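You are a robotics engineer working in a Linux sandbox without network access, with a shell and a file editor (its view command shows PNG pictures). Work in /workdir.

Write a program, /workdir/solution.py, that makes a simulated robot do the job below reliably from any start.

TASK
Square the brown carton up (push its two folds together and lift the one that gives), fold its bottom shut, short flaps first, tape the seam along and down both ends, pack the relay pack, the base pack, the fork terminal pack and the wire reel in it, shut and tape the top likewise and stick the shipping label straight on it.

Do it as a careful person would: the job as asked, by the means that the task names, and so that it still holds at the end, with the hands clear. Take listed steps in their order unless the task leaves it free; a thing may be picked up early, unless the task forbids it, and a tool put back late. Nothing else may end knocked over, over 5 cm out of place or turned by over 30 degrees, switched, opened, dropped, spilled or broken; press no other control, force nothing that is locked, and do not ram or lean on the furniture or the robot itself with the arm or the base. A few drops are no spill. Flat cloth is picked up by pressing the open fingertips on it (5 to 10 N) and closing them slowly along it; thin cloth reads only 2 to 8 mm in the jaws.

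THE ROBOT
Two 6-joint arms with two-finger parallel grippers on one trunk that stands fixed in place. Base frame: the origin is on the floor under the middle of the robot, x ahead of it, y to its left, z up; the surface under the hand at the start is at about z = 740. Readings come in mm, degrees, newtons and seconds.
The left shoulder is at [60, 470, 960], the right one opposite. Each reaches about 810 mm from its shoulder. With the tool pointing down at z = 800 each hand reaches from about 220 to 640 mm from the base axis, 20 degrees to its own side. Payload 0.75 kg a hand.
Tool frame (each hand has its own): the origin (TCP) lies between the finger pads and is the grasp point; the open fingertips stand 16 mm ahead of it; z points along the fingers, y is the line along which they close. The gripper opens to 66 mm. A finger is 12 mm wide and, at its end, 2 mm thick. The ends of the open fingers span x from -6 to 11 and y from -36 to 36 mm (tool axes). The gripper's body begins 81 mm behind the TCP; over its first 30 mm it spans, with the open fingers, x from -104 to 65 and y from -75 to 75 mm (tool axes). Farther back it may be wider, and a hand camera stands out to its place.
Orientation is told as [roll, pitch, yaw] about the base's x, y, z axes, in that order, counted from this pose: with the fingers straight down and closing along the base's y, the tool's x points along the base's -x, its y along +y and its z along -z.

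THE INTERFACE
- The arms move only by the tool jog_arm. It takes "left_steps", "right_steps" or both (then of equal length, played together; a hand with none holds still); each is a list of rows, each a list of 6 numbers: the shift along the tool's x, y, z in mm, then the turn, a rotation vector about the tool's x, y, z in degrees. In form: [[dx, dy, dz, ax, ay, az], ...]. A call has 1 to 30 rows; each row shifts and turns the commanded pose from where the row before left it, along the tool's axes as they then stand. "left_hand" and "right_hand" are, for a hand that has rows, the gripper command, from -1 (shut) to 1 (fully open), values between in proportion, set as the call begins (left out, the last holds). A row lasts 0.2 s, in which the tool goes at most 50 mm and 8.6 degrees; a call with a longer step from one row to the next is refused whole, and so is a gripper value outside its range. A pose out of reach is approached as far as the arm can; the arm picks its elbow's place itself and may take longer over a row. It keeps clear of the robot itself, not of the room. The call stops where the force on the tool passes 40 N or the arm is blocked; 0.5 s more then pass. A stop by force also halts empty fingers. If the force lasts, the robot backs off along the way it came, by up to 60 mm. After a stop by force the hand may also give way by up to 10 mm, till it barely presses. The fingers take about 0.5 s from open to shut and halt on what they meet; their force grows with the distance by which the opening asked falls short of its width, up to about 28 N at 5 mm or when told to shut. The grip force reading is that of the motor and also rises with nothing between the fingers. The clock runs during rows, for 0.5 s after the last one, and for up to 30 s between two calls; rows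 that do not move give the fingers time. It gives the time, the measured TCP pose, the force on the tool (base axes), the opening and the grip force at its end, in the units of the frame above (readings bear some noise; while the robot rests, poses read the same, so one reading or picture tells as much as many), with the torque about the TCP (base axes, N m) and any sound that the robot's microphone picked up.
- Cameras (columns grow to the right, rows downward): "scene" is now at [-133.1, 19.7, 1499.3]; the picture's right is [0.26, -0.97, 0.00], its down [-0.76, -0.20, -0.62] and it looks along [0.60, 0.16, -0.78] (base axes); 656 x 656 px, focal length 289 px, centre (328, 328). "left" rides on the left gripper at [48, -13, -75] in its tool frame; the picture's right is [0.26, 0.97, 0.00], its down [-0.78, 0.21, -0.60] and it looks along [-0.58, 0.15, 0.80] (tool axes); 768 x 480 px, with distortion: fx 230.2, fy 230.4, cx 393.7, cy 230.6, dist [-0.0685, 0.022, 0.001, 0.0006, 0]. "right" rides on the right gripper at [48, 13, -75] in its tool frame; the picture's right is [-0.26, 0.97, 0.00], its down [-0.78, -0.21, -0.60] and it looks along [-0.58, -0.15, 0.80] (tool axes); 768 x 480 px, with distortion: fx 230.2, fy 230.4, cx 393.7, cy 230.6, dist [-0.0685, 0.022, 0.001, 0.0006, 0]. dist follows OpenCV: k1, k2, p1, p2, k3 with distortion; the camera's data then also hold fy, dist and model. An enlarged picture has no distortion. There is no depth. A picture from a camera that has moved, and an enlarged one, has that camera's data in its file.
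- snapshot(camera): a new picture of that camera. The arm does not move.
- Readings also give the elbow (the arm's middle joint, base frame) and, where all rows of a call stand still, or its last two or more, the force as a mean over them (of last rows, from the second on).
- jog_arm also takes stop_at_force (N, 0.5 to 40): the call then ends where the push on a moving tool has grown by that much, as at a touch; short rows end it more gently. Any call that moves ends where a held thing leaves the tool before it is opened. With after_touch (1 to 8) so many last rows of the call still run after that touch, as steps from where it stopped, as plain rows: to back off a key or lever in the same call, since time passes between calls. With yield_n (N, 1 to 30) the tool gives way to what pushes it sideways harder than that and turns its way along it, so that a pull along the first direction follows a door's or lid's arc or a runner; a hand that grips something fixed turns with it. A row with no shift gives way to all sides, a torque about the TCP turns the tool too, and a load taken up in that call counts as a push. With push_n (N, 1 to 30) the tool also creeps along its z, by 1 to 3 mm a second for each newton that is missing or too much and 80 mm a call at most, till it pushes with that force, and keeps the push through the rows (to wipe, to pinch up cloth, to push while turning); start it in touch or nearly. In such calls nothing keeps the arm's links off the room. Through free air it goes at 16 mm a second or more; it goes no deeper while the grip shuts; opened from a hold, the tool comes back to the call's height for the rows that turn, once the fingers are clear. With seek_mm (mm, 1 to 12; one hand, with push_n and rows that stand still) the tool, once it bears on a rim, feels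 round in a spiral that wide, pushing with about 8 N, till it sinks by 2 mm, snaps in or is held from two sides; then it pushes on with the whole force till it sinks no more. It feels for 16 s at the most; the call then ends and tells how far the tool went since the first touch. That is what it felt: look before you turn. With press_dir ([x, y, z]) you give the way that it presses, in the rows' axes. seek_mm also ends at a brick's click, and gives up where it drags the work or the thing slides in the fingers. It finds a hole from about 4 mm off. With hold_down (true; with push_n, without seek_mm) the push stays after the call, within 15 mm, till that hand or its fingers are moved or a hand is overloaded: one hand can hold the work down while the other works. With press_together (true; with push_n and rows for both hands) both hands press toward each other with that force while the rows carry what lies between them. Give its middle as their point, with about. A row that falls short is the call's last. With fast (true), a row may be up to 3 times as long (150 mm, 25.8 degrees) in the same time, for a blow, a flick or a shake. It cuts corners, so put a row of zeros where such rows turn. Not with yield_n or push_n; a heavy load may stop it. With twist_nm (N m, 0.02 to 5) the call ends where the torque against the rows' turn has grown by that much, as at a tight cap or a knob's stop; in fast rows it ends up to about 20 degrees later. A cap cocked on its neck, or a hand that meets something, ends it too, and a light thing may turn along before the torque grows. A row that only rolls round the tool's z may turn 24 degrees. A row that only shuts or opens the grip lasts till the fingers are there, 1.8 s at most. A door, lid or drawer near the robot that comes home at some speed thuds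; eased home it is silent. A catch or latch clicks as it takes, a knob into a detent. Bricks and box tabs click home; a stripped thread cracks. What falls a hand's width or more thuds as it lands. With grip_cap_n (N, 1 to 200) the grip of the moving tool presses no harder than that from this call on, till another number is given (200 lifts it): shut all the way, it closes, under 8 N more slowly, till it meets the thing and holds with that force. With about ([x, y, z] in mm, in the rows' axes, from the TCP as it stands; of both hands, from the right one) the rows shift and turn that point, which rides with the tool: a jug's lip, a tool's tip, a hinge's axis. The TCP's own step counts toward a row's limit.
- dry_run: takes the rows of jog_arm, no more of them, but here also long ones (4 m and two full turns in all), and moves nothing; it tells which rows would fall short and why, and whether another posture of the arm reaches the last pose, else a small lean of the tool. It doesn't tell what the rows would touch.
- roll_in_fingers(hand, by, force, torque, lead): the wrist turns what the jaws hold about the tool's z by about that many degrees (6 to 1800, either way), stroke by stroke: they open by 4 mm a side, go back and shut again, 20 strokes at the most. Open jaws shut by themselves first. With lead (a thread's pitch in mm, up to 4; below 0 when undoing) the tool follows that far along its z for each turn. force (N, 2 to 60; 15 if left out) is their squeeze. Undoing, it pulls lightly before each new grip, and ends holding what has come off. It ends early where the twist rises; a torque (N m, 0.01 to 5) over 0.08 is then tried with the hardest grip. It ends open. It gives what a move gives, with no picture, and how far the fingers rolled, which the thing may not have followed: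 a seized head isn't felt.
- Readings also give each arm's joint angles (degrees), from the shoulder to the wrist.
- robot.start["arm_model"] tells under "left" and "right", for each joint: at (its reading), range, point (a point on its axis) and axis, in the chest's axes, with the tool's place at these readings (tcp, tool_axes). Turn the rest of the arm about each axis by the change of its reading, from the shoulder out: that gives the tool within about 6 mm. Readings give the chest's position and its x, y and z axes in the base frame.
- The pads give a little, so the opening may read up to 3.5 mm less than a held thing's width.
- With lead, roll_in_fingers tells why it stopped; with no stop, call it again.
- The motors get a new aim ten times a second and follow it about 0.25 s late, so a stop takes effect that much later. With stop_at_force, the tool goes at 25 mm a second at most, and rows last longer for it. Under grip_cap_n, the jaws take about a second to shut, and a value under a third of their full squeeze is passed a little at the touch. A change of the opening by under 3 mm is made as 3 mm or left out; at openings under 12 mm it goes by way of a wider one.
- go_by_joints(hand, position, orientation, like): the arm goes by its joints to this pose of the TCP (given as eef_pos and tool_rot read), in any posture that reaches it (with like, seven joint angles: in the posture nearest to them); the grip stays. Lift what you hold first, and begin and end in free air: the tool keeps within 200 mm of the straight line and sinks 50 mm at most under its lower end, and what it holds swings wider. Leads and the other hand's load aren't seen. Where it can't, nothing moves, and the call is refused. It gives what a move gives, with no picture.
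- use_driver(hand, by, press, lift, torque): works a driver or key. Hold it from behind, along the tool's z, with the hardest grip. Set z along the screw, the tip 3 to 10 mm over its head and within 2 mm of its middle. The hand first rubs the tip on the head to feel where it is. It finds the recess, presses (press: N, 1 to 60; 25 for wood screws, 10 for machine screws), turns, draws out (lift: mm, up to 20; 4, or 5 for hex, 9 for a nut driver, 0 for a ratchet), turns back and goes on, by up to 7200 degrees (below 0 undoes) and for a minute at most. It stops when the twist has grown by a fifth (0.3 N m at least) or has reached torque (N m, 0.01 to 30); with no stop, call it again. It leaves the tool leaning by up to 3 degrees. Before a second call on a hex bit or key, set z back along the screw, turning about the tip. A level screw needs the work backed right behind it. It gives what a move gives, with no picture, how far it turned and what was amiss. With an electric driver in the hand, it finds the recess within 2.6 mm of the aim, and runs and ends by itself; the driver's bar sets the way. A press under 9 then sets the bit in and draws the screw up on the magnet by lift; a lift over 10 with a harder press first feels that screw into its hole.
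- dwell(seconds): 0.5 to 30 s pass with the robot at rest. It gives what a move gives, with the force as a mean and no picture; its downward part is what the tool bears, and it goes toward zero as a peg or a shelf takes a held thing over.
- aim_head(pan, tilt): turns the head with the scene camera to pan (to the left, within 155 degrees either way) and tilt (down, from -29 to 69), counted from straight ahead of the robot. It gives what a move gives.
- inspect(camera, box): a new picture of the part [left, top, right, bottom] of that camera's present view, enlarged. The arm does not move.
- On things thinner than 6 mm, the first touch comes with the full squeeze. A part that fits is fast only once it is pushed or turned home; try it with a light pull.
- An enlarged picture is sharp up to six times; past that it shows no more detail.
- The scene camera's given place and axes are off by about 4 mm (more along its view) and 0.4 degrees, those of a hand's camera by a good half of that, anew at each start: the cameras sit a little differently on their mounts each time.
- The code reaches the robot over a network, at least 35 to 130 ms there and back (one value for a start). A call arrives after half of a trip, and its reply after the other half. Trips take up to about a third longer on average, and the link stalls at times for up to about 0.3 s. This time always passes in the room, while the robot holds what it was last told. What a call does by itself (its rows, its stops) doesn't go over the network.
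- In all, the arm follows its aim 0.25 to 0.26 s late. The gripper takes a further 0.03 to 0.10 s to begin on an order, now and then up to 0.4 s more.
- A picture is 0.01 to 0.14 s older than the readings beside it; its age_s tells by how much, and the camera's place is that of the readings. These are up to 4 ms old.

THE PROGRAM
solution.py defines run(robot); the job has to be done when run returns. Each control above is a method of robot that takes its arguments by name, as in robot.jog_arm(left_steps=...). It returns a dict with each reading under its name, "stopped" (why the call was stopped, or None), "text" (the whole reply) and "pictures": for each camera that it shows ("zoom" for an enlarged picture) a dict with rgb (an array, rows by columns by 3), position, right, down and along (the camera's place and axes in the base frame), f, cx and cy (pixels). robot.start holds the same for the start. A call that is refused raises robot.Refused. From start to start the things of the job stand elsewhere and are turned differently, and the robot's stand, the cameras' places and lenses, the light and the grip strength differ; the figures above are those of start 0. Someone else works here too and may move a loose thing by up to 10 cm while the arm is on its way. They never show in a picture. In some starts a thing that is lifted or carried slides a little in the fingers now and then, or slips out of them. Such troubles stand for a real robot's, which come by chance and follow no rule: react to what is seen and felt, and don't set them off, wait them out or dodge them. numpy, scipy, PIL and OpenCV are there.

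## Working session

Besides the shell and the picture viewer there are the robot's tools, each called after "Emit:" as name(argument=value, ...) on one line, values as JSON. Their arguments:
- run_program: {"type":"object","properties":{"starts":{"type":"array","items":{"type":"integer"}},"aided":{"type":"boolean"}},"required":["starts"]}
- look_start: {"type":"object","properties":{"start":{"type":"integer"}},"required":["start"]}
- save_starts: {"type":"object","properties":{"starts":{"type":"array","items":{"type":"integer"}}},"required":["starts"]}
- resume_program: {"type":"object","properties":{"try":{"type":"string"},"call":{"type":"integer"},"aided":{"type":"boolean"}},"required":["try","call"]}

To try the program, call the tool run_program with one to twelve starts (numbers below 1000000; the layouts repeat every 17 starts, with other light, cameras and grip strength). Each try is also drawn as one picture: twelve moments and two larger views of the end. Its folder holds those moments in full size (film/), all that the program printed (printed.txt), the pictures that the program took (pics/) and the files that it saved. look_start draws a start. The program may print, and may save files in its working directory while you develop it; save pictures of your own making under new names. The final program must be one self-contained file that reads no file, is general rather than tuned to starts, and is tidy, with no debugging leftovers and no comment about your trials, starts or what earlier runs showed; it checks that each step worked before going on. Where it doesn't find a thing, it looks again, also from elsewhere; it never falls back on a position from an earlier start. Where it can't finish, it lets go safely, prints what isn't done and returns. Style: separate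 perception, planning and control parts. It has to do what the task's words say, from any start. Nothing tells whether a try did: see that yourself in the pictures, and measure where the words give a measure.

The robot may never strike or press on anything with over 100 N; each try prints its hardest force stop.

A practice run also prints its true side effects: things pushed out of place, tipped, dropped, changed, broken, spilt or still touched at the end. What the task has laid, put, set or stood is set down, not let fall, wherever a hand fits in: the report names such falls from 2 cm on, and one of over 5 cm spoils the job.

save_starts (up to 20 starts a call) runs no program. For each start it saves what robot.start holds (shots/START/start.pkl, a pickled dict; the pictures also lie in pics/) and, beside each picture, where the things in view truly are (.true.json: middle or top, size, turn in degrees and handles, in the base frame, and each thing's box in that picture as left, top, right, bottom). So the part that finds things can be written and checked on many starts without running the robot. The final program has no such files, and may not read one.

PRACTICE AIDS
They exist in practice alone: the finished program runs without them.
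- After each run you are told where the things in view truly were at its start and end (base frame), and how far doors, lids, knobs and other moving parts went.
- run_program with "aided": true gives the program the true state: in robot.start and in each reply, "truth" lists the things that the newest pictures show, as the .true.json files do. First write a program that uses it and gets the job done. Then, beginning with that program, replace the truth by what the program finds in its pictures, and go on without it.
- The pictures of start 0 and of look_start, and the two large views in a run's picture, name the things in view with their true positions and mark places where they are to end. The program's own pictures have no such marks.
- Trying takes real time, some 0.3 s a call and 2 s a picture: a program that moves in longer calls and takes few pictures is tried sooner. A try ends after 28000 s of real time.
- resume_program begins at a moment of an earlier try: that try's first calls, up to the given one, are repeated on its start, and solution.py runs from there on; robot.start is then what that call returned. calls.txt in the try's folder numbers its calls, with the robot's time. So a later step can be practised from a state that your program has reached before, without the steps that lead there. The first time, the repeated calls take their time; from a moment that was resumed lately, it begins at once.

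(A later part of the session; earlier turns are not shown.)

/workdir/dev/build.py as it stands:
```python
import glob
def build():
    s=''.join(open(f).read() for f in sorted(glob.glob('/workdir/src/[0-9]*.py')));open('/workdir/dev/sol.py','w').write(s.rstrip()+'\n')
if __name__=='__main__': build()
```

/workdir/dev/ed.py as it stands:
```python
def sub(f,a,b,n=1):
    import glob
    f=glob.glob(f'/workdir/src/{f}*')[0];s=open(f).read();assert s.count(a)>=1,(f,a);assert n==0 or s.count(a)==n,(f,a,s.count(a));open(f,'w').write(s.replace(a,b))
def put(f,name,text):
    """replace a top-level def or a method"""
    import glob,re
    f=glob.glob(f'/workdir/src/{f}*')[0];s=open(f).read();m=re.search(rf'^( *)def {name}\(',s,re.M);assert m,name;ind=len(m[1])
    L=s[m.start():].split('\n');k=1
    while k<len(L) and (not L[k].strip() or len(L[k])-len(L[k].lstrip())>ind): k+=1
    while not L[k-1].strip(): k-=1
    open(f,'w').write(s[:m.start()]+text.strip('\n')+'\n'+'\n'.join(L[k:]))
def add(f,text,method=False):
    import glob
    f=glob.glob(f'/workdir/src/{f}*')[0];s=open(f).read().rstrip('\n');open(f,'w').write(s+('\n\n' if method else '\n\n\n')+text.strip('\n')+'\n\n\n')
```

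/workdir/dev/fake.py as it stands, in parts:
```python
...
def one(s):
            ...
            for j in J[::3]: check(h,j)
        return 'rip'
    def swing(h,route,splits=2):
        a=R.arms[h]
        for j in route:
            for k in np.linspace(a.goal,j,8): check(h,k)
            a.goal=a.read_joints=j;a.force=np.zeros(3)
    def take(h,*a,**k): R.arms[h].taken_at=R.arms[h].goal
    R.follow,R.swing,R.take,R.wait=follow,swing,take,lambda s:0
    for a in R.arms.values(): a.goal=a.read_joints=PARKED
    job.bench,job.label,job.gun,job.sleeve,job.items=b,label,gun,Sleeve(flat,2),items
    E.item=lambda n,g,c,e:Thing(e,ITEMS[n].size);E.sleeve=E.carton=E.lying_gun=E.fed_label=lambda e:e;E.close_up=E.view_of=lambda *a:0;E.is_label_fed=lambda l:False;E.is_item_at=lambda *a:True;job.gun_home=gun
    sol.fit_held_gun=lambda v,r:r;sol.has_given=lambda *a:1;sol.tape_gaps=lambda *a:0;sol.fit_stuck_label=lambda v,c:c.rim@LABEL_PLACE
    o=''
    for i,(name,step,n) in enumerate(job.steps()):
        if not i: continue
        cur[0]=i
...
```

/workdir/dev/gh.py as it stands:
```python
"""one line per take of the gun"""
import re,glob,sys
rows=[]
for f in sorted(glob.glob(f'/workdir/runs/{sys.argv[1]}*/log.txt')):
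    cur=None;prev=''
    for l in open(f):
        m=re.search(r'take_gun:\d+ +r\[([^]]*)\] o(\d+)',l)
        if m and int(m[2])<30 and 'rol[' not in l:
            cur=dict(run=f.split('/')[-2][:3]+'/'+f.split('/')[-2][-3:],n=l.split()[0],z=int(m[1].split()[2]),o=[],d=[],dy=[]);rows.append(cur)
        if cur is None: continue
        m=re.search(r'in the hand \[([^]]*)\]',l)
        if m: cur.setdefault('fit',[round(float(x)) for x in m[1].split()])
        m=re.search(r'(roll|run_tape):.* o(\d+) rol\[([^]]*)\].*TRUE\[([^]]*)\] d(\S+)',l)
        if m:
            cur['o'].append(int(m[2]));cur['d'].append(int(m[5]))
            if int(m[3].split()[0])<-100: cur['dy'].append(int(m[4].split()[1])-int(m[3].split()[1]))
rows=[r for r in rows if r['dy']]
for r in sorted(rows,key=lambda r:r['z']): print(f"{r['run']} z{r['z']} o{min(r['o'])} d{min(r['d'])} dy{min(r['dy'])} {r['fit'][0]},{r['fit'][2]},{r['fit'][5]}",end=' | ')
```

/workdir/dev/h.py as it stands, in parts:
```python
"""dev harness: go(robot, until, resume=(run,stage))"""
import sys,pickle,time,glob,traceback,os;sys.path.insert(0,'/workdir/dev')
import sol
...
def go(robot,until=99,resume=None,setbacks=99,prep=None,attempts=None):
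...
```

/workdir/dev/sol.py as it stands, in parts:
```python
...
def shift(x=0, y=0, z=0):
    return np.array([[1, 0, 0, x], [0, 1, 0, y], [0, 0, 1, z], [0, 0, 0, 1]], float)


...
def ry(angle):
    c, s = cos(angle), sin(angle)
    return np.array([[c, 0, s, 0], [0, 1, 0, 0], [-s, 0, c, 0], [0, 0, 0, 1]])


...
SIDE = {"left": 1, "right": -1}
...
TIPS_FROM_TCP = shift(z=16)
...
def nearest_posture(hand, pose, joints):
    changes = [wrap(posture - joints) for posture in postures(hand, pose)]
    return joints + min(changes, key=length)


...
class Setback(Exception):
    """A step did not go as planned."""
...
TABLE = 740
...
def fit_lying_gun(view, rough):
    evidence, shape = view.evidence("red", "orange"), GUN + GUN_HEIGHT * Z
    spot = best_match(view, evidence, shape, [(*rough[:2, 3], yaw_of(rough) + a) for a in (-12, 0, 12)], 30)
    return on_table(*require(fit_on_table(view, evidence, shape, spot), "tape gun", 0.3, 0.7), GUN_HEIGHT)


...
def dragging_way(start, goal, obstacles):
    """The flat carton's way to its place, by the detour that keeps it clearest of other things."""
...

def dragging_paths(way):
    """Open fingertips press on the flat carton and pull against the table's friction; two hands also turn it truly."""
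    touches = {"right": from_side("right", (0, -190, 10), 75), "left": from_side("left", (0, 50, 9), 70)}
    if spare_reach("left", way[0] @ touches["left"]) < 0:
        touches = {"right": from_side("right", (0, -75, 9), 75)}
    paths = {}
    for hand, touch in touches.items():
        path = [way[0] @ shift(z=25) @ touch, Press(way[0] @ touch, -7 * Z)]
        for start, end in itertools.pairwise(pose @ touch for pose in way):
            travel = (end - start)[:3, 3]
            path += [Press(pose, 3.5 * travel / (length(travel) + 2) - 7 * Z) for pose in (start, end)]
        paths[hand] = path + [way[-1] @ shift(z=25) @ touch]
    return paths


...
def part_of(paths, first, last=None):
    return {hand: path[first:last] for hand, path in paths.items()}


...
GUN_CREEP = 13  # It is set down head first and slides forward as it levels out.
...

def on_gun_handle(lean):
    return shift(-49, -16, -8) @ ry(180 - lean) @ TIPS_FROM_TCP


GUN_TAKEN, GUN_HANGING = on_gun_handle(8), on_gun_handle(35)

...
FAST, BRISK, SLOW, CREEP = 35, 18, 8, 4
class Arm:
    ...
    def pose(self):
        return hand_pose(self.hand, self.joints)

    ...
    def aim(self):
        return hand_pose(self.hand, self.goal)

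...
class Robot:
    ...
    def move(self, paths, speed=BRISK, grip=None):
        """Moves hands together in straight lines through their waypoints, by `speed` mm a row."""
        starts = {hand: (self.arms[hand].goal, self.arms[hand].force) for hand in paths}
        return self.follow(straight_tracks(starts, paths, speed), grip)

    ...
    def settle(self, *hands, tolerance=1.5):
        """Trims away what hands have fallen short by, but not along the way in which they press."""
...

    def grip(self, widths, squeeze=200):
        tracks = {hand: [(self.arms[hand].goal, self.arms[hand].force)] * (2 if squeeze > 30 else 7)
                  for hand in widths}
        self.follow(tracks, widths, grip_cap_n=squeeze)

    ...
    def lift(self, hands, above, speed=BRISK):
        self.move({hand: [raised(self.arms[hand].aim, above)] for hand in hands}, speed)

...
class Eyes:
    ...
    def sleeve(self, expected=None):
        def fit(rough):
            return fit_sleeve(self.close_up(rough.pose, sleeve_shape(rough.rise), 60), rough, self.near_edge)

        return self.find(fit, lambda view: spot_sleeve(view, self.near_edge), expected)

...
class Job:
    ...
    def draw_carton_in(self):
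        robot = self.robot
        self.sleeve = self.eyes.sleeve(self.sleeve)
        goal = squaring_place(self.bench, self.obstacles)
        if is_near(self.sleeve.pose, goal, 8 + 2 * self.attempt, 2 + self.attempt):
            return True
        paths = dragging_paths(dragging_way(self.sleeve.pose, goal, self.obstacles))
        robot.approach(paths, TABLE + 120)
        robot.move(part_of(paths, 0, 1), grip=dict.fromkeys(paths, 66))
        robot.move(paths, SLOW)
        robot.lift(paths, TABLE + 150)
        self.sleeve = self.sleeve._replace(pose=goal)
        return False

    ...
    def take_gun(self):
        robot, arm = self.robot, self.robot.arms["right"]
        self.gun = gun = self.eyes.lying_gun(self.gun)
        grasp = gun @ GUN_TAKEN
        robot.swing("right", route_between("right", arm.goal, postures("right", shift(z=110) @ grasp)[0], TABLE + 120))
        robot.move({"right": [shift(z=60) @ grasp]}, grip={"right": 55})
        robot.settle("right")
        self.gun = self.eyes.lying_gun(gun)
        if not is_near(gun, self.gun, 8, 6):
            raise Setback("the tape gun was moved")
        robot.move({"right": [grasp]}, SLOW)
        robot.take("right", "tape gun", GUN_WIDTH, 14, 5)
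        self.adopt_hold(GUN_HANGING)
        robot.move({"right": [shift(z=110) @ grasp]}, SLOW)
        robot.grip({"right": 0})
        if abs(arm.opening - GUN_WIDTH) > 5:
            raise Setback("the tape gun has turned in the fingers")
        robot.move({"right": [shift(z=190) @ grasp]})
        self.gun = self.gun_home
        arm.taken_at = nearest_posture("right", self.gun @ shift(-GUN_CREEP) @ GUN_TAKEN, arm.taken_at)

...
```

```bash
cd /workdir; grep "^161 " runs/104_start111/log.txt | cut -c100-400; grep -h "force on the tool passed" runs/09[5-9]*/log.txt runs/10*/log.txt | cut -c1-110; grep -h "take_gun.*o[0-9]* " runs/104*/log.txt | grep -v rol | grep -o " o[12][0-9]" | sort | uniq -c; grep -h "fit tape gun \[" runs/10[34]*/log.txt | awk '{print $NF}' | sort | uniq -c | head -8 | tr '\n' ' '
```

```text
t1 kw=2 lw=2 stopped in row 9 (right hand): the force on the tool passed its limit at 40 N (the readings are from after the stop); the commanded pose is now the measured one
177 t368 jog_ carry_between_hands:1939  l[310 134 111] o66 C[325   8 742] y-81 t0 kw=91 lb=1 lw=91 stopped in 
192 t405 jog_ carry_between_hands:1939  l[310 135 111] o66 C[325   8 742] y-81 t0 kw=91 lb=1 lw=91 stopped in 
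207 t442 jog_ carry_between_hands:1939  l[316 135 110] o66 C[325   8 742] y-81 t0 kw=91 lb=1 lw=91 stopped in 
222 t480 jog_ carry_between_hands:1939  l[315 135 111] o66 r[ 351 -121  100] o66 C[325   8 742] y-81 t0 kw=91 
220 t488 jog_ carry_between_hands:1939  l[353 228 110] o66 C[350  90 742] y-93 t0 kw=93 lw=93 stopped in row 3
235 t526 jog_ carry_between_hands:1939  l[353 227 111] o66 C[350  90 742] y-93 t0 kw=93 lw=93 stopped in row 3
251 t566 jog_ carry_between_hands:1939  l[353 227 110] o66 C[350  90 742] y-93 t0 kw=93 lw=93 stopped in row 3
289 t696 jog_ carry_between_hands:1940  l[342   0  55] o66 r[ 335 -227   56] o66 C[ 315 -120  742] y-92 t0 ft=
209 t430 jog_ lift_fold:1926  l[406 213  38] o50 r[ 396 -160   95] o50 C[394  87 742] y-90 t0 kw=37 lw=37 stop
223 t457 jog_ lift_fold:1926  l[406 213  38] o50 r[ 397 -162   94] o50 C[398  76 742] y-91 t0 kw=36 lw=36 stop
237 t485 jog_ lift_fold:1926  l[412 203  38] o50 r[ 395 -174   89] o50 C[402  66 742] y-92 t0 kw=35 lw=35 stop
252 t513 jog_ lift_fold:1926  l[417 193  38] o50 r[ 395 -184   88] o50 C[406  55 742] y-93 t0 kw=35 lw=35 stop
266 t540 jog_ lift_fold:1926  l[425 182  38] o50 r[ 395 -196   87] o50 C[409  44 742] y-94 t0 kw=35 lw=35 stop
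161 t297 jog_ draw_carton_in:1987  l[312 -79  17] o66 r[ 336 -325   15] o66 C[ 320 -131  744] y-84 t1 kw=2 lw=
     12  o22
      1  o26
     10 0.00       3 0.21       3 0.22       4 0.23       1 0.75       2 0.76       2 0.79       2 0.80 
```

```bash
cd /workdir; for f in runs/104_* runs/103_start{123,133,137,108,124}; do echo ${f: -3} $(grep "fold_long_flaps" $f/log.txt | grep "l\[.*r\[" | sed -n '3,4p' | sed 's/.* l\[ *[-0-9]* *[-0-9]* *\([0-9]*\)\].* r\[ *[-0-9]* *[-0-9]* *\([0-9]*\)\].*/\1 \2/' | tr '\n' '/') $(grep "lift_fold" $f/log.txt | grep "l\[.*r\[" | sed 's/.* l\[ *[-0-9]* *[-0-9]* *\([0-9]*\)\].* r\[ *[-0-9]* *[-0-9]* *\([-0-9]*\)\].*/\1,\2/' | awk -F, '$2<20' | head -1); done; sed -n '/^def calibrate/,$p' src/30_perception.py; sed -n '/^def hand_pose/,/^def /p' src/10_geometry.py; grep -n "SHOULDER\|TIPS_FROM_TCP =" src/10_geometry.py | head
```

```text
110 193 163/260 163/ 1,-1
111 190 165/262 166/ 3,1
112 189 166/261 167/ 3,0
122 191 165/263 166/ 1,1
130 192 163/262 164/ 5,-1
131 190 167/264 167/ 3,1
135 190 165/262 165/ 1,0
123 190 165/261 165/ 2,-1
133 192 166/264 165/ 1,-1
137 192 162/260 162/ 1,-2
108 190 163/260 164/ 2,-1
124 190 162/262 162/ 1,-2
def calibrate(scene, spot, sightings, mounts, near_edge):
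    """The errors of the joints' readings and of the cameras' mounts, from many views of the flat carton."""
    def corrected(values):
        parts = dict(zip(("scene", "left", "right"), np.reshape(values[3:21], (3, 6))))
        return ({name: mounts[name] @ from_step(step) for name, step in parts.items()},
                dict(zip(SIDE, np.reshape(values[21:], (2, 6)))))

    def polygons(view, name, joints, values):
        true_mounts, offsets = corrected(values)
        carrier = hand_pose(name, joints + offsets[name]) if name in SIDE else np.eye(4)
        return view.pixels(place(on_table(*values[:3]), FLAT_CARTON), carrier @ true_mounts[name])

    layers = [Layer(card_evidence(view, near_edge + 8), functools.partial(polygons, view, name, joints))
              for name, joints, view in [("scene", None, scene), *sightings]]
    spread = np.repeat((20, 4, 0.4, 1.8, 0.25, 1.8, 0.25, 0.8, 2.5, 0.8, 2.5), 3)
    fit = fit_outlines(layers, np.r_[spot, np.zeros(30)], spread, reaches=(90, 60, 40, 25, 15, 8, 5, 5))
    return fit, *corrected(fit.values)


def hand_pose(hand, joints):
    return joint_frames(hand, joints)[-1]


def joint_axes(hand, frames):
132:SHOULDER = {hand: np.array([60.0, 470 * side, 960]) for hand, side in SIDE.items()}
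137:TIPS_FROM_TCP = shift(z=16)
148:    links = [shift(*SHOULDER[hand]) @ rz(q[0]), ry(q[1]), shift(ELBOW_OFFSET, 0, UPPER_ARM) @ ry(q[2]),
177:    return pose[:3, 3] - HAND_LENGTH * pose[:3, 2] - SHOULDER[hand]
188:    tips = pose[:3, 3] - SHOULDER[hand]
```

```bash
cd /workdir; cat > /tmp/e.py <<'E'
import sys;sys.path.insert(0,'/workdir/dev')
from ed import *
sub('50','''    def grip(self, widths''','''    def feel_down(self, hand, height):
        """Lowers the fingertips by small steps onto something, and tells how far above its height they read."""
        arm = self.arms[hand]
        for above in range(4, -21, -4):
            self.move({hand: [shift(z=height + above - arm.aim[2, 3]) @ arm.aim]}, SLOW)
            if arm.pose[2, 3] - arm.aim[2, 3] > 3.5:
                return arm.pose[2, 3] - height
        raise Setback(f"the {hand} hand feels nothing under it")

    def grip(self, widths''')
sub('60','''        robot.move(paths, SLOW)
        robot.lift(paths, TABLE + 150)''','''        errors = {hand: robot.feel_down(hand, path[1].pose[2, 3]) for hand, path in paths.items()}
        robot.move(part_of(dragging_paths(way, errors), 1), SLOW)
        robot.lift(paths, TABLE + 150)''')
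sub('60','''        paths = dragging_paths(dragging_way(self.sleeve.pose, goal, self.obstacles))
''','''        way = dragging_way(self.sleeve.pose, goal, self.obstacles)
        paths = dragging_paths(way, dict.fromkeys(SIDE, 0))
''')
sub('44','def dragging_paths(way):','def dragging_paths(way, errors):')
sub('44','''    for hand, touch in touches.items():
        path = [way''','''    for hand in touches:
        touch = shift(z=errors[hand]) @ touches[hand]
        path = [way''')
sub('60','''        robot.move({"right": [grasp]}, SLOW)
        robot.take("right", "tape gun"''','''        error = shift(z=robot.feel_down("right", TABLE + 1))
        robot.move({"right": [error @ grasp]}, SLOW)
        robot.settle("right")
        robot.take("right", "tape gun"''')
sub('60','nearest_posture("right", self.gun @ shift(-GUN_CREEP)','nearest_posture("right", error @ self.gun @ shift(-GUN_CREEP)')
put('46','on_gun_handle','''
def on_gun_handle(lean):
    """The handle lies on the finger pads; any deeper in the hand it would twist."""
    return shift(-49, -16, -1) @ ry(180 - lean) @ TIPS_FROM_TCP
''')
sub('35','"tape gun", 0.3, 0.7','"tape gun", 0.3, 0.6')
E
python3 /tmp/e.py; python3 dev/build.py; sed -i 's/R.follow,R.swing,R.take,R.wait=/R.feel_down=lambda h,z:0;R.follow,R.swing,R.take,R.wait=/' dev/fake.py
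cat > solution.py <<'E'
import sys;sys.path.insert(0,'/workdir/dev')
import h
def run(robot): h.go(robot,setbacks=5)
E
timeout 500 python3 dev/fake.py 8 9 2>&1 | tail -8 | cut -c1-350
```

```text
8 
9 
```

```bash
cd /workdir; cat solution.py; python3 dev/build.py; wc dev/sol.py; ls runs | tail -10
```

```text
import sys;sys.path.insert(0,'/workdir/dev')
import h
def run(robot): h.go(robot,setbacks=5)
  2349  12679 111802 dev/sol.py
103_start135
103_start136
103_start137
104_start110
104_start111
104_start112
104_start122
104_start130
104_start131
104_start135
```

```bash
cd /workdir; cat dev/h.py; cat src/90_run.py
```

```text
"""dev harness: go(robot, until, resume=(run,stage))"""
import sys,pickle,time,glob,traceback,os;sys.path.insert(0,'/workdir/dev')
import sol
from sol import *
from PIL import Image
np.set_printoptions(precision=1,suppress=True,linewidth=200)
class Spy:
    def __init__(s,robot,n=0):
        s.robot=robot;s.start=robot.start;s.Refused=robot.Refused;s.n=n;s.truth={};s.log=open('log.txt','w');s.job=None;s.clock=0
    def note(s,*a): print(*a,file=s.log,flush=True)
    def where(s):
        f=sys._getframe();o=[]
        while f:
            if isinstance(f.f_locals.get('self'),Job) and f.f_code.co_name!='persist': o.append(f'{f.f_code.co_name}:{f.f_lineno}')
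            f=f.f_back
        return o[0] if o else ''
    def carton(s,all=False):
        o=[]
        for k,t in s.truth.items():
            if k.startswith('brown carton') and (all or t['n']==s.n):
                if 'now' in t:
                    if abs(t['now'])>.9 and 'right wall' not in k and 'back wall' not in k: o.append(''.join(w[0] if w!='back' else 'k' for w in k.split()[2:4])+f"={t['now']:.0f}")
                    elif 'back wall' in k: o.append(f"kw={180-t['now']:.0f}")
                elif 'centre' in t: o.append(f"C{np.int32(t['centre'])} y{t['yaw']:.0f} t{t['tilt']}")
        return ' '.join(sorted(o))
    def roller(s,P):
        t=s.truth.get('red tape gun');c=[v for k,v in s.truth.items() if k=='brown carton']
        if not t or t['n']!=s.n or not c: return ''
        G=P@inverse(s.job.hold);d=np.array(t['handles'][0])-t['centre'];R=Rotation.align_vectors([d/length(d),G[:3,2]],[np.array([-93.5,-16.2,0])/94.9,Z],weights=[100,1])[0].as_matrix()
        T=make_pose(t['centre'],R);rim=s.job.carton.rim;c=c[0];W=shift(*c['centre'])@rz(yaw_of(rim)+wrap(c['yaw']-yaw_of(rim),180))
        rim=min((W@shift(0,k*76.5,50.7) for k in (1,-1)),key=lambda r:length(r[:3,3]-rim[:3,3]));L=inverse(rim)@T
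        return f" TRUE{np.int32(np.round(place(L,ROLLER)))} d{step_between(G,T)[5]:.0f} lean{math.degrees(math.asin(L[2,2])):.0f}/{math.degrees(math.asin(L[0,2])):.0f}"
    def __getattr__(s,name):
        def f(**k):
            try: r=getattr(s.robot,name)(**k)
            except s.Refused as e: s.note('REFUSED',name,s.where(),str(e)[:200]);raise
            s.n+=1;s.clock=r.get('clock',s.clock)
            for t in r.get('truth') or []: s.truth[t['name']]=dict(t,n=s.n)
            ex=[l[:200] for l in r['text'].split('\n') if not l.startswith(('left_','right_','chest','head p','clock','stops so far','left joints','right joints'))]
            o=''
            if name=='jog_arm' and s.job:
                for h in SIDE:
                    if h+'_steps' in k:
                        P=hand_pose(h,np.delete(r[h+'_joint angles'],2)+s.job.robot.arms[h].offset);o+=f" {h[0]}{np.int32(np.round(P[:3,3]-TABLE*Z))} o{r[h+'_opening']:.0f}"
                        if s.job.robot.arms[h].contact.any(): o+=f" rol{np.int32(np.round(place(inverse(s.job.carton.rim)@P,s.job.robot.arms[h].contact)))} q{np.int32(r[h+'_joint angles'][4:])}"+s.roller(P)
            if name=='inspect': ex=[]
            if name!='go_by_joints' or ex: s.note(s.n,f't{s.clock:.0f}',name[:4],s.where(),o,s.carton() if name!='inspect' else '',*ex)
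            return r
        return f
def patch(spy):
    look=Robot.look
    def mylook(self,name,points):
        v=look(self,name,points);os.makedirs('v',exist_ok=True);Image.fromarray(v.rgb).save(f'v/{spy.n:04d}.png')
        pickle.dump((dict(f=v.focal,cx=v.centre[0]+.5,cy=v.centre[1]+.5),v.camera,v.cast,dict(spy.truth),{h:a.joints for h,a in self.arms.items()}),open(f'v/{spy.n:04d}.pkl','wb'));return v
    Robot.look=mylook
    req=sol.require
    def myreq(fit,what,*a,**k): spy.note('   fit',what,fit.values if len(fit.values)<14 else fit.values[21:],f'{fit.seen:.2f} {fit.agreement:.2f}');return req(fit,what,*a,**k)
    sol.require=myreq
def save(job,spy,tag):
    job.robot.link=None
    for v in job.robot.lenses.values(): v.__dict__.pop('colours',None)
    pickle.dump((job,spy.n,spy.truth,tag),open(f'ck_{spy.n}.pkl','wb'));job.robot.link=spy;spy.note('== checkpoint',spy.n,tag)
def begin(robot,resume=None):
    if resume:
        job,n,truth,tag=pickle.load(open(glob.glob(f'/workdir/runs/{resume[0]}*/ck_{resume[1]}.pkl')[0],'rb'));spy=Spy(robot,n);spy.truth=truth;job.robot.link=spy
        class L: start=pickle.load(open('/workdir/shots/0/start.pkl','rb'))
        J=Job(L)
        for a,b in ((job,J),(job.robot,J.robot),(job.eyes,J.eyes),*((job.robot.arms[h],J.robot.arms[h]) for h in SIDE)):
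            for k,v in b.__dict__.items(): a.__dict__.setdefault(k,v)
    else: spy=Spy(robot);job=Job(spy);tag=0
    spy.job=job;patch(spy);return job,spy,tag
class Halt(Exception): pass
def go(robot,until=99,resume=None,setbacks=99,prep=None,attempts=None):
    t0=time.time();job,spy,first=begin(robot,resume);left=[setbacks];marks=[]
    if prep: prep(job,spy)
    try:
        for i,(name,step,n) in enumerate(job.steps()):
            if not first<=i<=until: continue
            marks.append(f'{i}:')
            def wrapped():
                save(job,spy,i);marks[-1]+=f'{spy.n},'
                try: return step()
                except Setback as e:
                    tb=[f'{f.name}:{f.lineno}' for f in traceback.extract_tb(e.__traceback__)[1:4]]
                    print('setback',spy.n,e,*tb);spy.note('SETBACK',e);left[0]-=1
                    if left[0]<0: raise Halt
                    raise
            job.persist(wrapped,attempts or n);save(job,spy,i+1)
        if until==99: job.back_off()
        print('DONE')
    except (Halt,Setback) as e: print('GAVE UP',name,e)
    finally: print(*marks,'end',spy.n,f'{time.time()-t0:.0f}s')
    return job,spy
def fine(rows):
    """split jog calls into short ones for closer logging"""
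    def prep(job,spy):
        orig=spy.robot
        class R:
            Refused=orig.Refused
            def __getattr__(s,n): return getattr(orig,n)
        call=Robot.call
        def mycall(self,tool,**k):
            keys=[x for x in k if x.endswith('_steps')]
            if tool!='jog_arm': return call(self,tool,**k)
            H=''
            for i in range(0,len(k[keys[0]]),rows):
                r=call(self,tool,**{**k,**{x:k[x][i:i+rows] for x in keys}});h=''.join(l+'\n' for l in r['text'].splitlines() if l.startswith('heard'));r=dict(stopped=r['stopped'],text=H+r['text']);H+=h
                if r['stopped']:
                    import re
                    r=dict(r,stopped=re.sub(r'row (\d+)',lambda m:f'row {int(m[1])+i}',r['stopped']));break
            return r
        Robot.call=mycall
    return prep
def gun_looks(job,spy):
    """log what the scene camera makes of the held gun after each call of a stroke"""
    for name in ('settle','move'):
        def wrap_(orig):
            def f(self,*a,**k):
                r=orig(self,*a,**k)
                if sys._getframe(1).f_code.co_name=='roll' and (orig.__name__=='settle' or len(a[0].get('left',''))==3):
                    try: H=job.seen_hold();P=self.arms['right'].pose;spy.note('   SEEN',np.round(place(inverse(job.carton.rim)@P@inverse(H),ROLLER)),spy.roller(P))
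                    except Setback: pass
                return r
            return f
        setattr(Robot,name,wrap_(getattr(Robot,name)))
def auto(robot,cands):
    """which of the (run, call) checkpoints this resumed robot is at"""
    def d(c):
        job=pickle.load(open(glob.glob(f'/workdir/runs/{c[0]}*/ck_{c[1]}.pkl')[0],'rb'))[0]
        t=[float(l.split()[1]) for l in open(glob.glob(f'/workdir/runs/{c[0]}*/calls.txt')[0]) if l.split()[0]==str(c[1])][0]
        return abs(t-robot.start.get('clock',t))+sum(length(a.read_joints-np.delete(robot.start[h+'_joint angles'],2)) for h,a in job.robot.arms.items() if h+'_joint angles' in robot.start)
    return min(cands,key=d)
def run(robot):
    job = Job(robot)
    remaining = job.steps()
    while remaining:
        name, step, attempts = remaining[0]
        try:
            job.persist(step, attempts)
        except Setback as setback:
            print(f"Stopped while {name}: {setback}. Not done: {', '.join(entry[0] for entry in remaining)}.")
            break
        remaining.pop(0)
    job.back_off()
```

```bash
cd /workdir; cat src/60_job.py
```

```text
# ----------------------------------------------------------------------------------------------
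# The job
# ----------------------------------------------------------------------------------------------

class Job:
    """Each step looks, returns True if its work is seen to be done, and otherwise makes one attempt at it."""

    def __init__(self, link):
        self.robot = Robot(link)
        self.eyes = Eyes(self.robot)
        self.bench = self.label = self.gun = self.gun_home = self.hold = self.sleeve = self.carton = None
        self.items = {}
        self.attempt = 0
        self.is_far_end_taped = False

    def steps(self):
        return [("looking over the table", self.look_over_table, 3),
                ("making room for the carton", self.make_room, 16),
                ("drawing the carton to the middle", self.draw_carton_in, 7),
                ("squaring the carton up", self.square_up, 6),
                ("standing the carton up", self.stand_carton_up, 4),
                *self.sealing_steps("bottom"),
                ("turning the carton over", self.turn_over, 4),
                ("spreading the top flaps", self.spread_flaps, 5),
                *((f"packing the {name}", functools.partial(self.pack, name), 8) for name in PACKING),
                *self.sealing_steps("top"),
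                ("sticking the label on", self.stick_label, 4),
                ("pressing the label down", self.press_label, 3)]

    def sealing_steps(self, end):
        return [(f"placing the carton to shut its {end}", self.place_for_sealing, 5),
                (f"folding the short {end} flaps", self.fold_short_flaps, 5),
                (f"folding the long {end} flaps", self.fold_long_flaps, 4),
                (f"taping the {end}", self.tape, 8)]

    def persist(self, step, attempts):
        reason = Setback("it did not come out right")
        for attempt in range(attempts):
            self.attempt = attempt
            try:
                if step():
                    return
            except Setback as setback:
                reason = setback
                self.back_off()
        raise reason

    def back_off(self):
        self.robot.let_go(TABLE + 280)

    def is_placed(self, pose, goal):
        return is_near(pose, goal, 10 + 3 * self.attempt, 4 + 2 * self.attempt)

    @property
    def fixed(self):
        return fixtures(self.bench, self.label, self.gun)

    @property
    def obstacles(self):
        return self.fixed + list(self.items.values())

    def look_over_table(self):
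        robot, eyes = self.robot, self.eyes
        robot.lift(SIDE, TABLE + 260)
        robot.park()
        robot.start_cameras()
        sleeve = eyes.sleeve()
        self.calibrate_on(sleeve.pose, eyes.bench(sleeve))
        self.sleeve, self.gun, self.label = eyes.sleeve(), eyes.lying_gun(), eyes.fed_label()
        self.bench, self.gun_home = eyes.bench(self.sleeve), self.gun
        self.items = {name: eyes.item(name, self.gun) for name in ITEMS}
        return True

    def calibrate_on(self, flat, bench):
        robot = self.robot
        region = place(flat, block((-190, 190), (-330, 180), (0,)))
        scene, sightings = robot.look("scene", region), []
        for hand, arm in robot.arms.items():
            for joints in viewing_postures(hand, robot.mounts[hand], region.mean(0), 7):
                robot.swing(hand, route_between(hand, arm.goal, joints, TABLE + 160))
                robot.wait(0.5)
                sightings.append((hand, arm.joints, robot.look(hand, region)))
            robot.park(hand)
        fit, mounts, offsets = calibrate(scene, spot_of(flat), sightings, robot.mounts, bench.near)
        require(fit, "flat carton", 0.4, 0.88 - 0.05 * self.attempt)
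        robot.adopt_calibration(mounts, offsets, sightings)

    def find_item(self, name):
        """Looks for an item and tells whether it is where it was thought to be."""
        before = self.items[name].pose
        self.items[name] = self.eyes.item(name, self.gun, self.carton, before)
        return is_same_place(ITEMS[name], self.items[name].pose, before, 3)

    def take_item(self, name, hand, grasp, onward, above, waiting=TABLE + 85):
        robot = self.robot
        way = way_in(grasp)
        robot.approach({hand: way + onward}, above)
        robot.move({hand: [raised(way[0], waiting)]}, FAST, {hand: 66})
        robot.settle(hand)
        if not self.eyes.is_item_at(name, self.carton, self.items[name].pose, hand):
            raise Setback(f"the {name} was moved")
        robot.move({hand: way}, SLOW)
        robot.take(hand, name, self.items[name].size[1], squeeze=9)

    def make_room(self):
        robot = self.robot
        flat = Thing(self.sleeve.pose @ shift(y=-75), (254, 372, 12))
        for name in sorted(self.items, key=lambda name: -self.items[name].pose[1, 3]):
            others = [thing for other, thing in self.items.items() if other != name]
            if not plan_setting_aside(self.items[name], self.bench, others, self.fixed + [flat]):
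                continue
            self.find_item(name)
            plan = plan_setting_aside(self.items[name], self.bench, others, self.fixed + [flat])
            if plan:
                hand, grasp, path = plan
                robot.park(other_hand(hand))
                self.take_item(name, hand, grasp, path, TABLE + 120)
                robot.move({hand: path[:-2]})
                robot.move({hand: path[-2:]}, SLOW)
                robot.grip({hand: 66})
                robot.move({hand: [path[-1] @ shift(z=-35), raised(path[-1] @ shift(z=-45), TABLE + 130)]})
                self.items[name] = Thing(on_table(*path[-1][:2, 3], 0), self.items[name].size)
                self.find_item(name)
                return False
        robot.park()
        return all([self.find_item(name) for name in self.items])

    def draw_carton_in(self):
        robot = self.robot
        self.sleeve = self.eyes.sleeve(self.sleeve)
        goal = squaring_place(self.bench, self.obstacles)
        if is_near(self.sleeve.pose, goal, 8 + 2 * self.attempt, 2 + self.attempt):
            return True
        way = dragging_way(self.sleeve.pose, goal, self.obstacles)
        paths = dragging_paths(way, dict.fromkeys(SIDE, 0))
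        robot.approach(paths, TABLE + 120)
        robot.move(part_of(paths, 0, 1), grip=dict.fromkeys(paths, 66))
        errors = {hand: robot.feel_down(hand, path[1].pose[2, 3]) for hand, path in paths.items()}
        robot.move(part_of(dragging_paths(way, errors), 1), SLOW)
        robot.lift(paths, TABLE + 150)
        self.sleeve = self.sleeve._replace(pose=goal)
        return False

    def square_up(self):
        self.sleeve = self.eyes.sleeve(self.sleeve)
        if self.sleeve.rise > 74:
            return True
        if self.attempt:
            self.persist(self.draw_carton_in, 7)
        self.lift_fold(self.sleeve)
        self.sleeve = self.eyes.sleeve(self.sleeve._replace(rise=35))
        if self.sleeve.rise < 20:
            raise Setback("the fold did not stay up")
        self.bend_past_square(self.sleeve)
        return False

    def lift_fold(self, sleeve):
        robot = self.robot
        closing, ajar = closing_in_paths(sleeve), Sleeve(sleeve.pose, max(AJAR, sleeve.rise))
        lifting = lifting_paths(*ajar)
        robot.approach({hand: closing[hand] + lifting[hand] for hand in SIDE}, TABLE + 190)
        robot.move(part_of(closing, 0, 1), grip=dict.fromkeys(SIDE, 50))
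        robot.settle(*SIDE)
        robot.move(closing, CREEP)
        for push in (17, 23, 29):
            robot.move(by_hand([pushing_folds(*ajar, push)]), CREEP)
            if has_given(self.eyes.close_up(ajar.pose, sleeve_shape(ajar.rise), 50), ajar):
                break
        else:
            robot.move({hand: path[:1:-1] for hand, path in closing.items()}, CREEP)
            raise Setback("neither fold gives")
        robot.move(lifting, 6)
        robot.wait(12)
        robot.move(by_hand([{"left": pushing_folds(sleeve.pose, 90, 0)["left"],
                             "right": shift(*sleeve.pose[:3, 1] * -130) @ robot.arms["right"].aim}]), 10)

    def bend_past_square(self, sleeve):
        """Card springs back, so the walls are held well past upright until their creases have set."""
        robot, left = self.robot, self.robot.arms["left"]
        rising = [astride_fold(*sleeve) @ shift(z=-45), astride_fold(*sleeve), *raising_path(*sleeve, 96)]
        robot.lift(["right"], TABLE + 170)
        robot.approach({"right": rising + raising_path(sleeve.pose, 96, WALL_OVERBEND)}, TABLE + 170)
        robot.move({"right": rising[:1]}, grip={"right": 26})
        for _ in range(3):
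            robot.move({"right": rising}, SLOW)
            sleeve = self.eyes.sleeve(sleeve._replace(rise=90))
            rising = raising_path(*sleeve, 99)[-1:]
            if sleeve.rise > 87:
                break
        robot.move({"left": [shift(0, out, up) @ left.aim for out, up in ((20, 15), (25, 70), (140, 190))]})
        robot.move({"right": raising_path(sleeve.pose, 99, WALL_OVERBEND)}, 10)
        robot.wait(CREASE_SECONDS)
        robot.move({"right": [*(astride_fold(sleeve.pose, rise, 149) for rise in steps(WALL_OVERBEND, 80, 10)),
                              astride_fold(sleeve.pose, 60, 240)]}, 10)
        self.sleeve = sleeve._replace(rise=85)

    def see_carton(self):
        self.carton = self.eyes.carton(self.carton)
        return self.carton

    def carry_between_hands(self, paths, goal):
        robot = self.robot
        coming, carrying, going = paths
        robot.approach({hand: coming[hand] + carrying[hand] for hand in SIDE}, TABLE + 200)
        robot.move(coming, grip=dict.fromkeys(SIDE, 66))
        robot.settle(*SIDE)
        robot.move(carrying, 12)
        self.carton = goal
        robot.move(going, 12)

    def carry_by_flaps(self, goal, hold_seconds=0.5):
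        robot = self.robot
        paths = carrying_paths(self.carton, goal)
        above = self.carton.rim[2, 3] + 100
        robot.lift(SIDE, above)
        robot.approach(paths, above)
        robot.move(part_of(paths, 0, 1), grip=dict.fromkeys(SIDE, 55))
        robot.move(part_of(paths, 1, 2), 12)
        robot.grip(dict.fromkeys(SIDE, 0), 15)
        if not all(1 < arm.opening < 9 for arm in robot.arms.values()):
            raise Setback("a long flap is not between the fingers")
        robot.move(part_of(paths, 2, -1), 10)
        self.carton = self.carton._replace(pose=goal.pose)
        robot.wait(hold_seconds)
        robot.grip(dict.fromkeys(SIDE, 55))
        robot.move(part_of(paths, -1))
        robot.lift(SIDE, above)
        robot.park()

    def stand_carton_up(self):
        with contextlib.suppress(Setback):
            if self.carton and np.abs(self.see_carton().flaps).max() < 30:
                return True
        self.persist(self.square_up, 4)
        goal = Carton(standing_place(self.bench, self.obstacles), False, OPEN)
        self.carry_between_hands(standing_up_paths(self.sleeve, goal), goal)
        return False

    def place_for_sealing(self):
        carton = self.see_carton()
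        goal = carton._replace(pose=sealing_place(carton, self.bench, self.obstacles, self.label))
        if self.is_placed(carton.pose, goal.pose):
            return True
        self.carry_by_flaps(goal)
        return False

    def fold_short_flaps(self):
        robot, carton = self.robot, self.see_carton()
        if min(carton.short_flaps) > 84 - 4 * self.attempt:
            return True
        paths = short_flap_paths(carton.rim)
        above = carton.rim[2, 3] + 100
        robot.approach(paths, above)
        robot.move(part_of(paths, 0, 2), grip=dict.fromkeys(SIDE, 60))
        robot.move(part_of(paths, 2), SLOW)
        robot.grip(dict.fromkeys(SIDE, 21), 12)
        robot.wait(CREASE_SECONDS)
        near, far = (CREASE_SHARE * short_flap_bend(carton.rim, arm.pose, arm.opening) for arm in robot.arms.values())
        self.carton = carton.with_short_flaps(far, near)
        robot.grip(dict.fromkeys(SIDE, 60))
        robot.lift(SIDE, above)
        robot.park()
        return False

    def fold_long_flaps(self):
        """The flaps would spring up again, so the left hand stays on them."""
        robot, carton = self.robot, self.see_carton()
        above = carton.rim[2, 3] + 85
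        if min(carton.long_flaps) < 80:
            paths = long_flap_paths(carton)
            robot.approach({**paths, "left": paths["left"] + holding_path(carton.rim)}, above)
            robot.move(part_of(paths, 0, 2), grip=dict.fromkeys(SIDE, 66))
            robot.move(part_of(paths, 2), SLOW)
            self.carton = carton.with_long_flaps(CREASED, CREASED)
            robot.wait(CREASE_SECONDS)
            robot.move({"left": holding_path(carton.rim)[:1], "right": [Press(paths["right"][-1].pose, -8 * Z)]}, 12)
            carton = self.eyes.carton(carton._replace(flaps=(90, CREASED, 90, 90)))
        else:
            robot.approach({"left": holding_path(carton.rim)}, above)
        holding = holding_path(carton.rim)
        robot.move({"left": holding[:2]}, grip={"left": 50})
        robot.settle("left")
        robot.move({"left": holding[2:]}, SLOW)
        robot.lift(["right"], above)
        robot.park("right")
        carton = self.eyes.carton(carton._replace(flaps=SHUT))
        if min(carton.long_flaps) < 80:
            raise Setback("the long flaps are not held down")
        self.carton = carton
        return True

    def tape(self):
        robot, aside = self.robot, (0, 0, 5, -5, 9, -9)[self.attempt % 6]
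        if not robot.arms["left"].force.any():
            carton = self.see_carton()
            if self.is_far_end_taped and not tape_gaps(self.eyes.view_of(carton), carton):
                self.gun, self.is_far_end_taped = self.eyes.lying_gun(self.gun), False
                return True
            self.persist(self.fold_long_flaps, 3)
        self.take_gun()
        for _ in range(2):
            self.show_gun(place(gun_beside(self.carton), ROLLER))
            self.adopt_hold(self.seen_hold())
            if is_near(self.hold, GUN_HANGING, 10, 6):
                break
        self.run_tape(aside)
        robot.put_back("right")
        robot.lift(["right"], TABLE + 150)
        robot.park("right")
        return False

    def take_gun(self):
        robot, arm = self.robot, self.robot.arms["right"]
        self.gun = gun = self.eyes.lying_gun(self.gun)
        grasp = gun @ GUN_TAKEN
        robot.swing("right", route_between("right", arm.goal, postures("right", shift(z=110) @ grasp)[0], TABLE + 120))
        robot.move({"right": [shift(z=60) @ grasp]}, grip={"right": 55})
        robot.settle("right")
        self.gun = self.eyes.lying_gun(gun)
        if not is_near(gun, self.gun, 8, 6):
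            raise Setback("the tape gun was moved")
        error = shift(z=robot.feel_down("right", TABLE + 1))
        robot.move({"right": [error @ grasp]}, SLOW)
        robot.settle("right")
        robot.take("right", "tape gun", GUN_WIDTH, 14, 5)
        self.adopt_hold(GUN_HANGING)
        robot.move({"right": [shift(z=110) @ grasp]}, SLOW)
        robot.grip({"right": 0})
        if abs(arm.opening - GUN_WIDTH) > 5:
            raise Setback("the tape gun has turned in the fingers")
        robot.move({"right": [shift(z=190) @ grasp]})
        self.gun = self.gun_home
        arm.taken_at = nearest_posture("right", error @ self.gun @ shift(-GUN_CREEP) @ GUN_TAKEN, arm.taken_at)

    def adopt_hold(self, hold):
        arm = self.robot.arms["right"]
        self.hold = hold
        arm.load, arm.contact = (GUN_WEIGHT, place(inverse(hold), 20 * X)), place(inverse(hold), ROLLER)

    def seen_hold(self):
        """The gun turns in the fingers under its weight and when it is pressed."""
        arm = self.robot.arms["right"]
        rough = arm.pose @ inverse(self.hold)
        return inverse(fit_held_gun(self.eyes.close_up(rough, GUN_WITH_TAPE, 45), rough)) @ arm.pose

    def show_gun(self, roller):
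        self.robot.sweep("right", postures("right", showing_gun(roller, self.robot.mounts["scene"]) @ self.hold)[0])

    def roller_stray(self):
        """How far to the left of its place in the hold the roller has swung."""
        with contextlib.suppress(Setback):
            return -place(self.hold @ inverse(self.seen_hold()), ROLLER)[2]
        return 0

    def run_tape(self, aside):
        """Tape is heard to rip off the roll as it is laid, and to snap where the strip ends."""
        robot, rim = self.robot, self.carton.rim
        above = rim[2, 3] + 70
        beside = shift(z=above - TABLE - 200) @ gun_beside(self.carton) @ self.hold
        strokes = tape_strokes(rim, self.hold, aside)
        robot.move({"right": [beside]}, FAST)
        robot.sweep("right", postures("right", strokes["far end"].coming[0])[0])
        heard = self.roll(strokes["far end"]).split("snap")[-1]
        self.show_gun(place(rim, (HALF_LENGTH + 10, 0, 50)))
        strokes = tape_strokes(rim, self.hold, aside, self.roller_stray())
        robot.sweep("right", postures("right", strokes["first stretch"].coming[0])[1])
        heard_on_top = self.roll(strokes["first stretch"])
        if "rip" not in heard_on_top:
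            raise Setback("no tape was laid on the seam")
        self.is_far_end_taped |= "rip" in heard and "snap" not in heard_on_top
        robot.move({"left": steadying_path(rim)}, 12)
        self.roll(strokes["second stretch"])
        self.roll(strokes["near end"])
        robot.lift(["left"], above)
        robot.park("left")
        robot.move({"right": [rolling_gun(rim, x, 70, 58) @ self.hold for x in (-HALF_LENGTH - 20, 40)]})
        robot.sweep("right", postures("right", beside)[0])

    def roll(self, stroke):
        """The right hand follows as the gun gives in its fingers, and the left one takes up the push on a wall."""
        robot, (left, right) = self.robot, self.robot.arms.values()
        if stroke.coming:
            robot.move({"right": stroke.coming}, 12)
            robot.settle("right", tolerance=3)
        (start, push), (end, _) = stroke.rolling
        resting, bracing = (Press(left.aim, left.force - share * push * (1, 1, 0)) for share in (0, 1))
        heard = robot.move({"right": [Press(start, push)], "left": [bracing]}, 6)
        given = shift(*stroke.give * np.clip((right.free_aim() - right.aim)[:3, 3] @ push / length(push), -15, 15))
        return heard + robot.move({"right": [Press(given @ start, push), Press(given @ end, push), *stroke.going],
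                                   "left": [bracing, bracing, resting]}, 6)

    def turn_over(self):
        if not self.carton.is_upright:
            goal = Carton(packing_place(self.bench, self.fixed, self.items), True, OPEN)
            self.carry_between_hands(turning_over_paths(self.see_carton(), goal), goal)
            self.robot.lift(SIDE, TABLE + 210)
        return bool(self.see_carton())

    def spread_flaps(self):
        carton = self.see_carton()
        goal = carton._replace(pose=packing_place(self.bench, self.fixed, self.items))
        if self.is_placed(carton.pose, goal.pose):
            goal = carton
            if max(carton.long_flaps) < -30:
                return True
        self.carry_by_flaps(goal.with_long_flaps(FLAP_SPREAD, FLAP_SPREAD), CREASE_SECONDS)
        self.carton = goal.with_long_flaps(FLAP_SPREAD * CREASE_SHARE, FLAP_SPREAD * CREASE_SHARE)
        return False

    def is_packed(self, name):
        carton, berth = self.see_carton(), PACKING[name]
        try:
            self.find_item(name)
        except Setback:
            if shows_in_carton(self.eyes.view_of(carton), ITEMS[name], carton):
                return True
            raise
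        pose = self.items[name].pose
        return carton.holds(pose) and abs(carton.local(pose)[0] - berth.position[0]) < berth.slack + self.attempt ** 3 / 8

    def pack(self, name):
        if self.is_packed(name):
            del self.items[name]
            return True
        robot, carton, thing = self.robot, self.carton, self.items[name]
        grasp, path = plan_packing(name, thing, carton, [other for other in self.obstacles if other is not thing])
        above = TABLE + OVER_FLAPS
        self.take_item(name, "left", grasp, path, above, above if carton.holds(thing.pose) else TABLE + 85)
        robot.move({"left": path[:-3]})
        robot.settle("left", tolerance=2)
        robot.move({"left": path[-3:]}, SLOW)
        if not is_near(robot.arms["left"].pose, path[-1].pose, 26, 15):
            raise Setback(f"the {name} does not go down into the carton")
        robot.grip({"left": min(66, thing.size[1] + 8)})
        self.items[name] = Thing(carton.pose @ shift(*PACKING[name].position) @ rz(90), thing.size)
        over = lowering_path(name, thing, carton)[0]
        robot.move({"left": [path[-1].pose @ shift(z=-45)]}, SLOW)
        robot.move({"left": [over, shift(y=200) @ over]}, FAST)
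        return False

    def stick_label(self):
        robot = self.robot
        self.label = self.eyes.fed_label(self.label)
        peeling, laying = peeling_path(self.label), laying_path(self.see_carton())
        robot.approach({"left": peeling + laying}, TABLE + 150)
        robot.move({"left": peeling[:2]}, grip={"left": 40})
        robot.settle("left")
        robot.move({"left": peeling[2:3]}, 6)
        robot.take("left", "label", 0, 10)
        robot.move({"left": peeling[3:]}, 6)
        robot.move({"left": laying[:2]})
        if self.eyes.is_label_fed(self.label):
            robot.grip({"left": 40})
            raise Setback("the label has stayed on its feeder")
        robot.settle("left")
        robot.move({"left": laying[2:-2]}, CREEP)
        robot.grip({"left": 8})
        robot.move({"left": laying[-2:]}, 6)
        robot.lift(["left"], TABLE + 180)
        robot.park()
        return True

    def press_label(self):
        robot, carton = self.robot, self.see_carton()
        path = dabbing_path(fit_stuck_label(self.eyes.view_of(carton), carton))
        robot.approach({"left": path}, TABLE + 170)
        robot.move({"left": path[:1]}, grip={"left": 56})
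        robot.move({"left": path}, 6)
        robot.lift(["left"], TABLE + 180)
        robot.park()
        carton = self.see_carton()
        if not is_near(fit_stuck_label(self.eyes.view_of(carton), carton), carton.rim @ LABEL_PLACE, 45, 8):
            raise Setback("the label does not lie straight")
        return True
```

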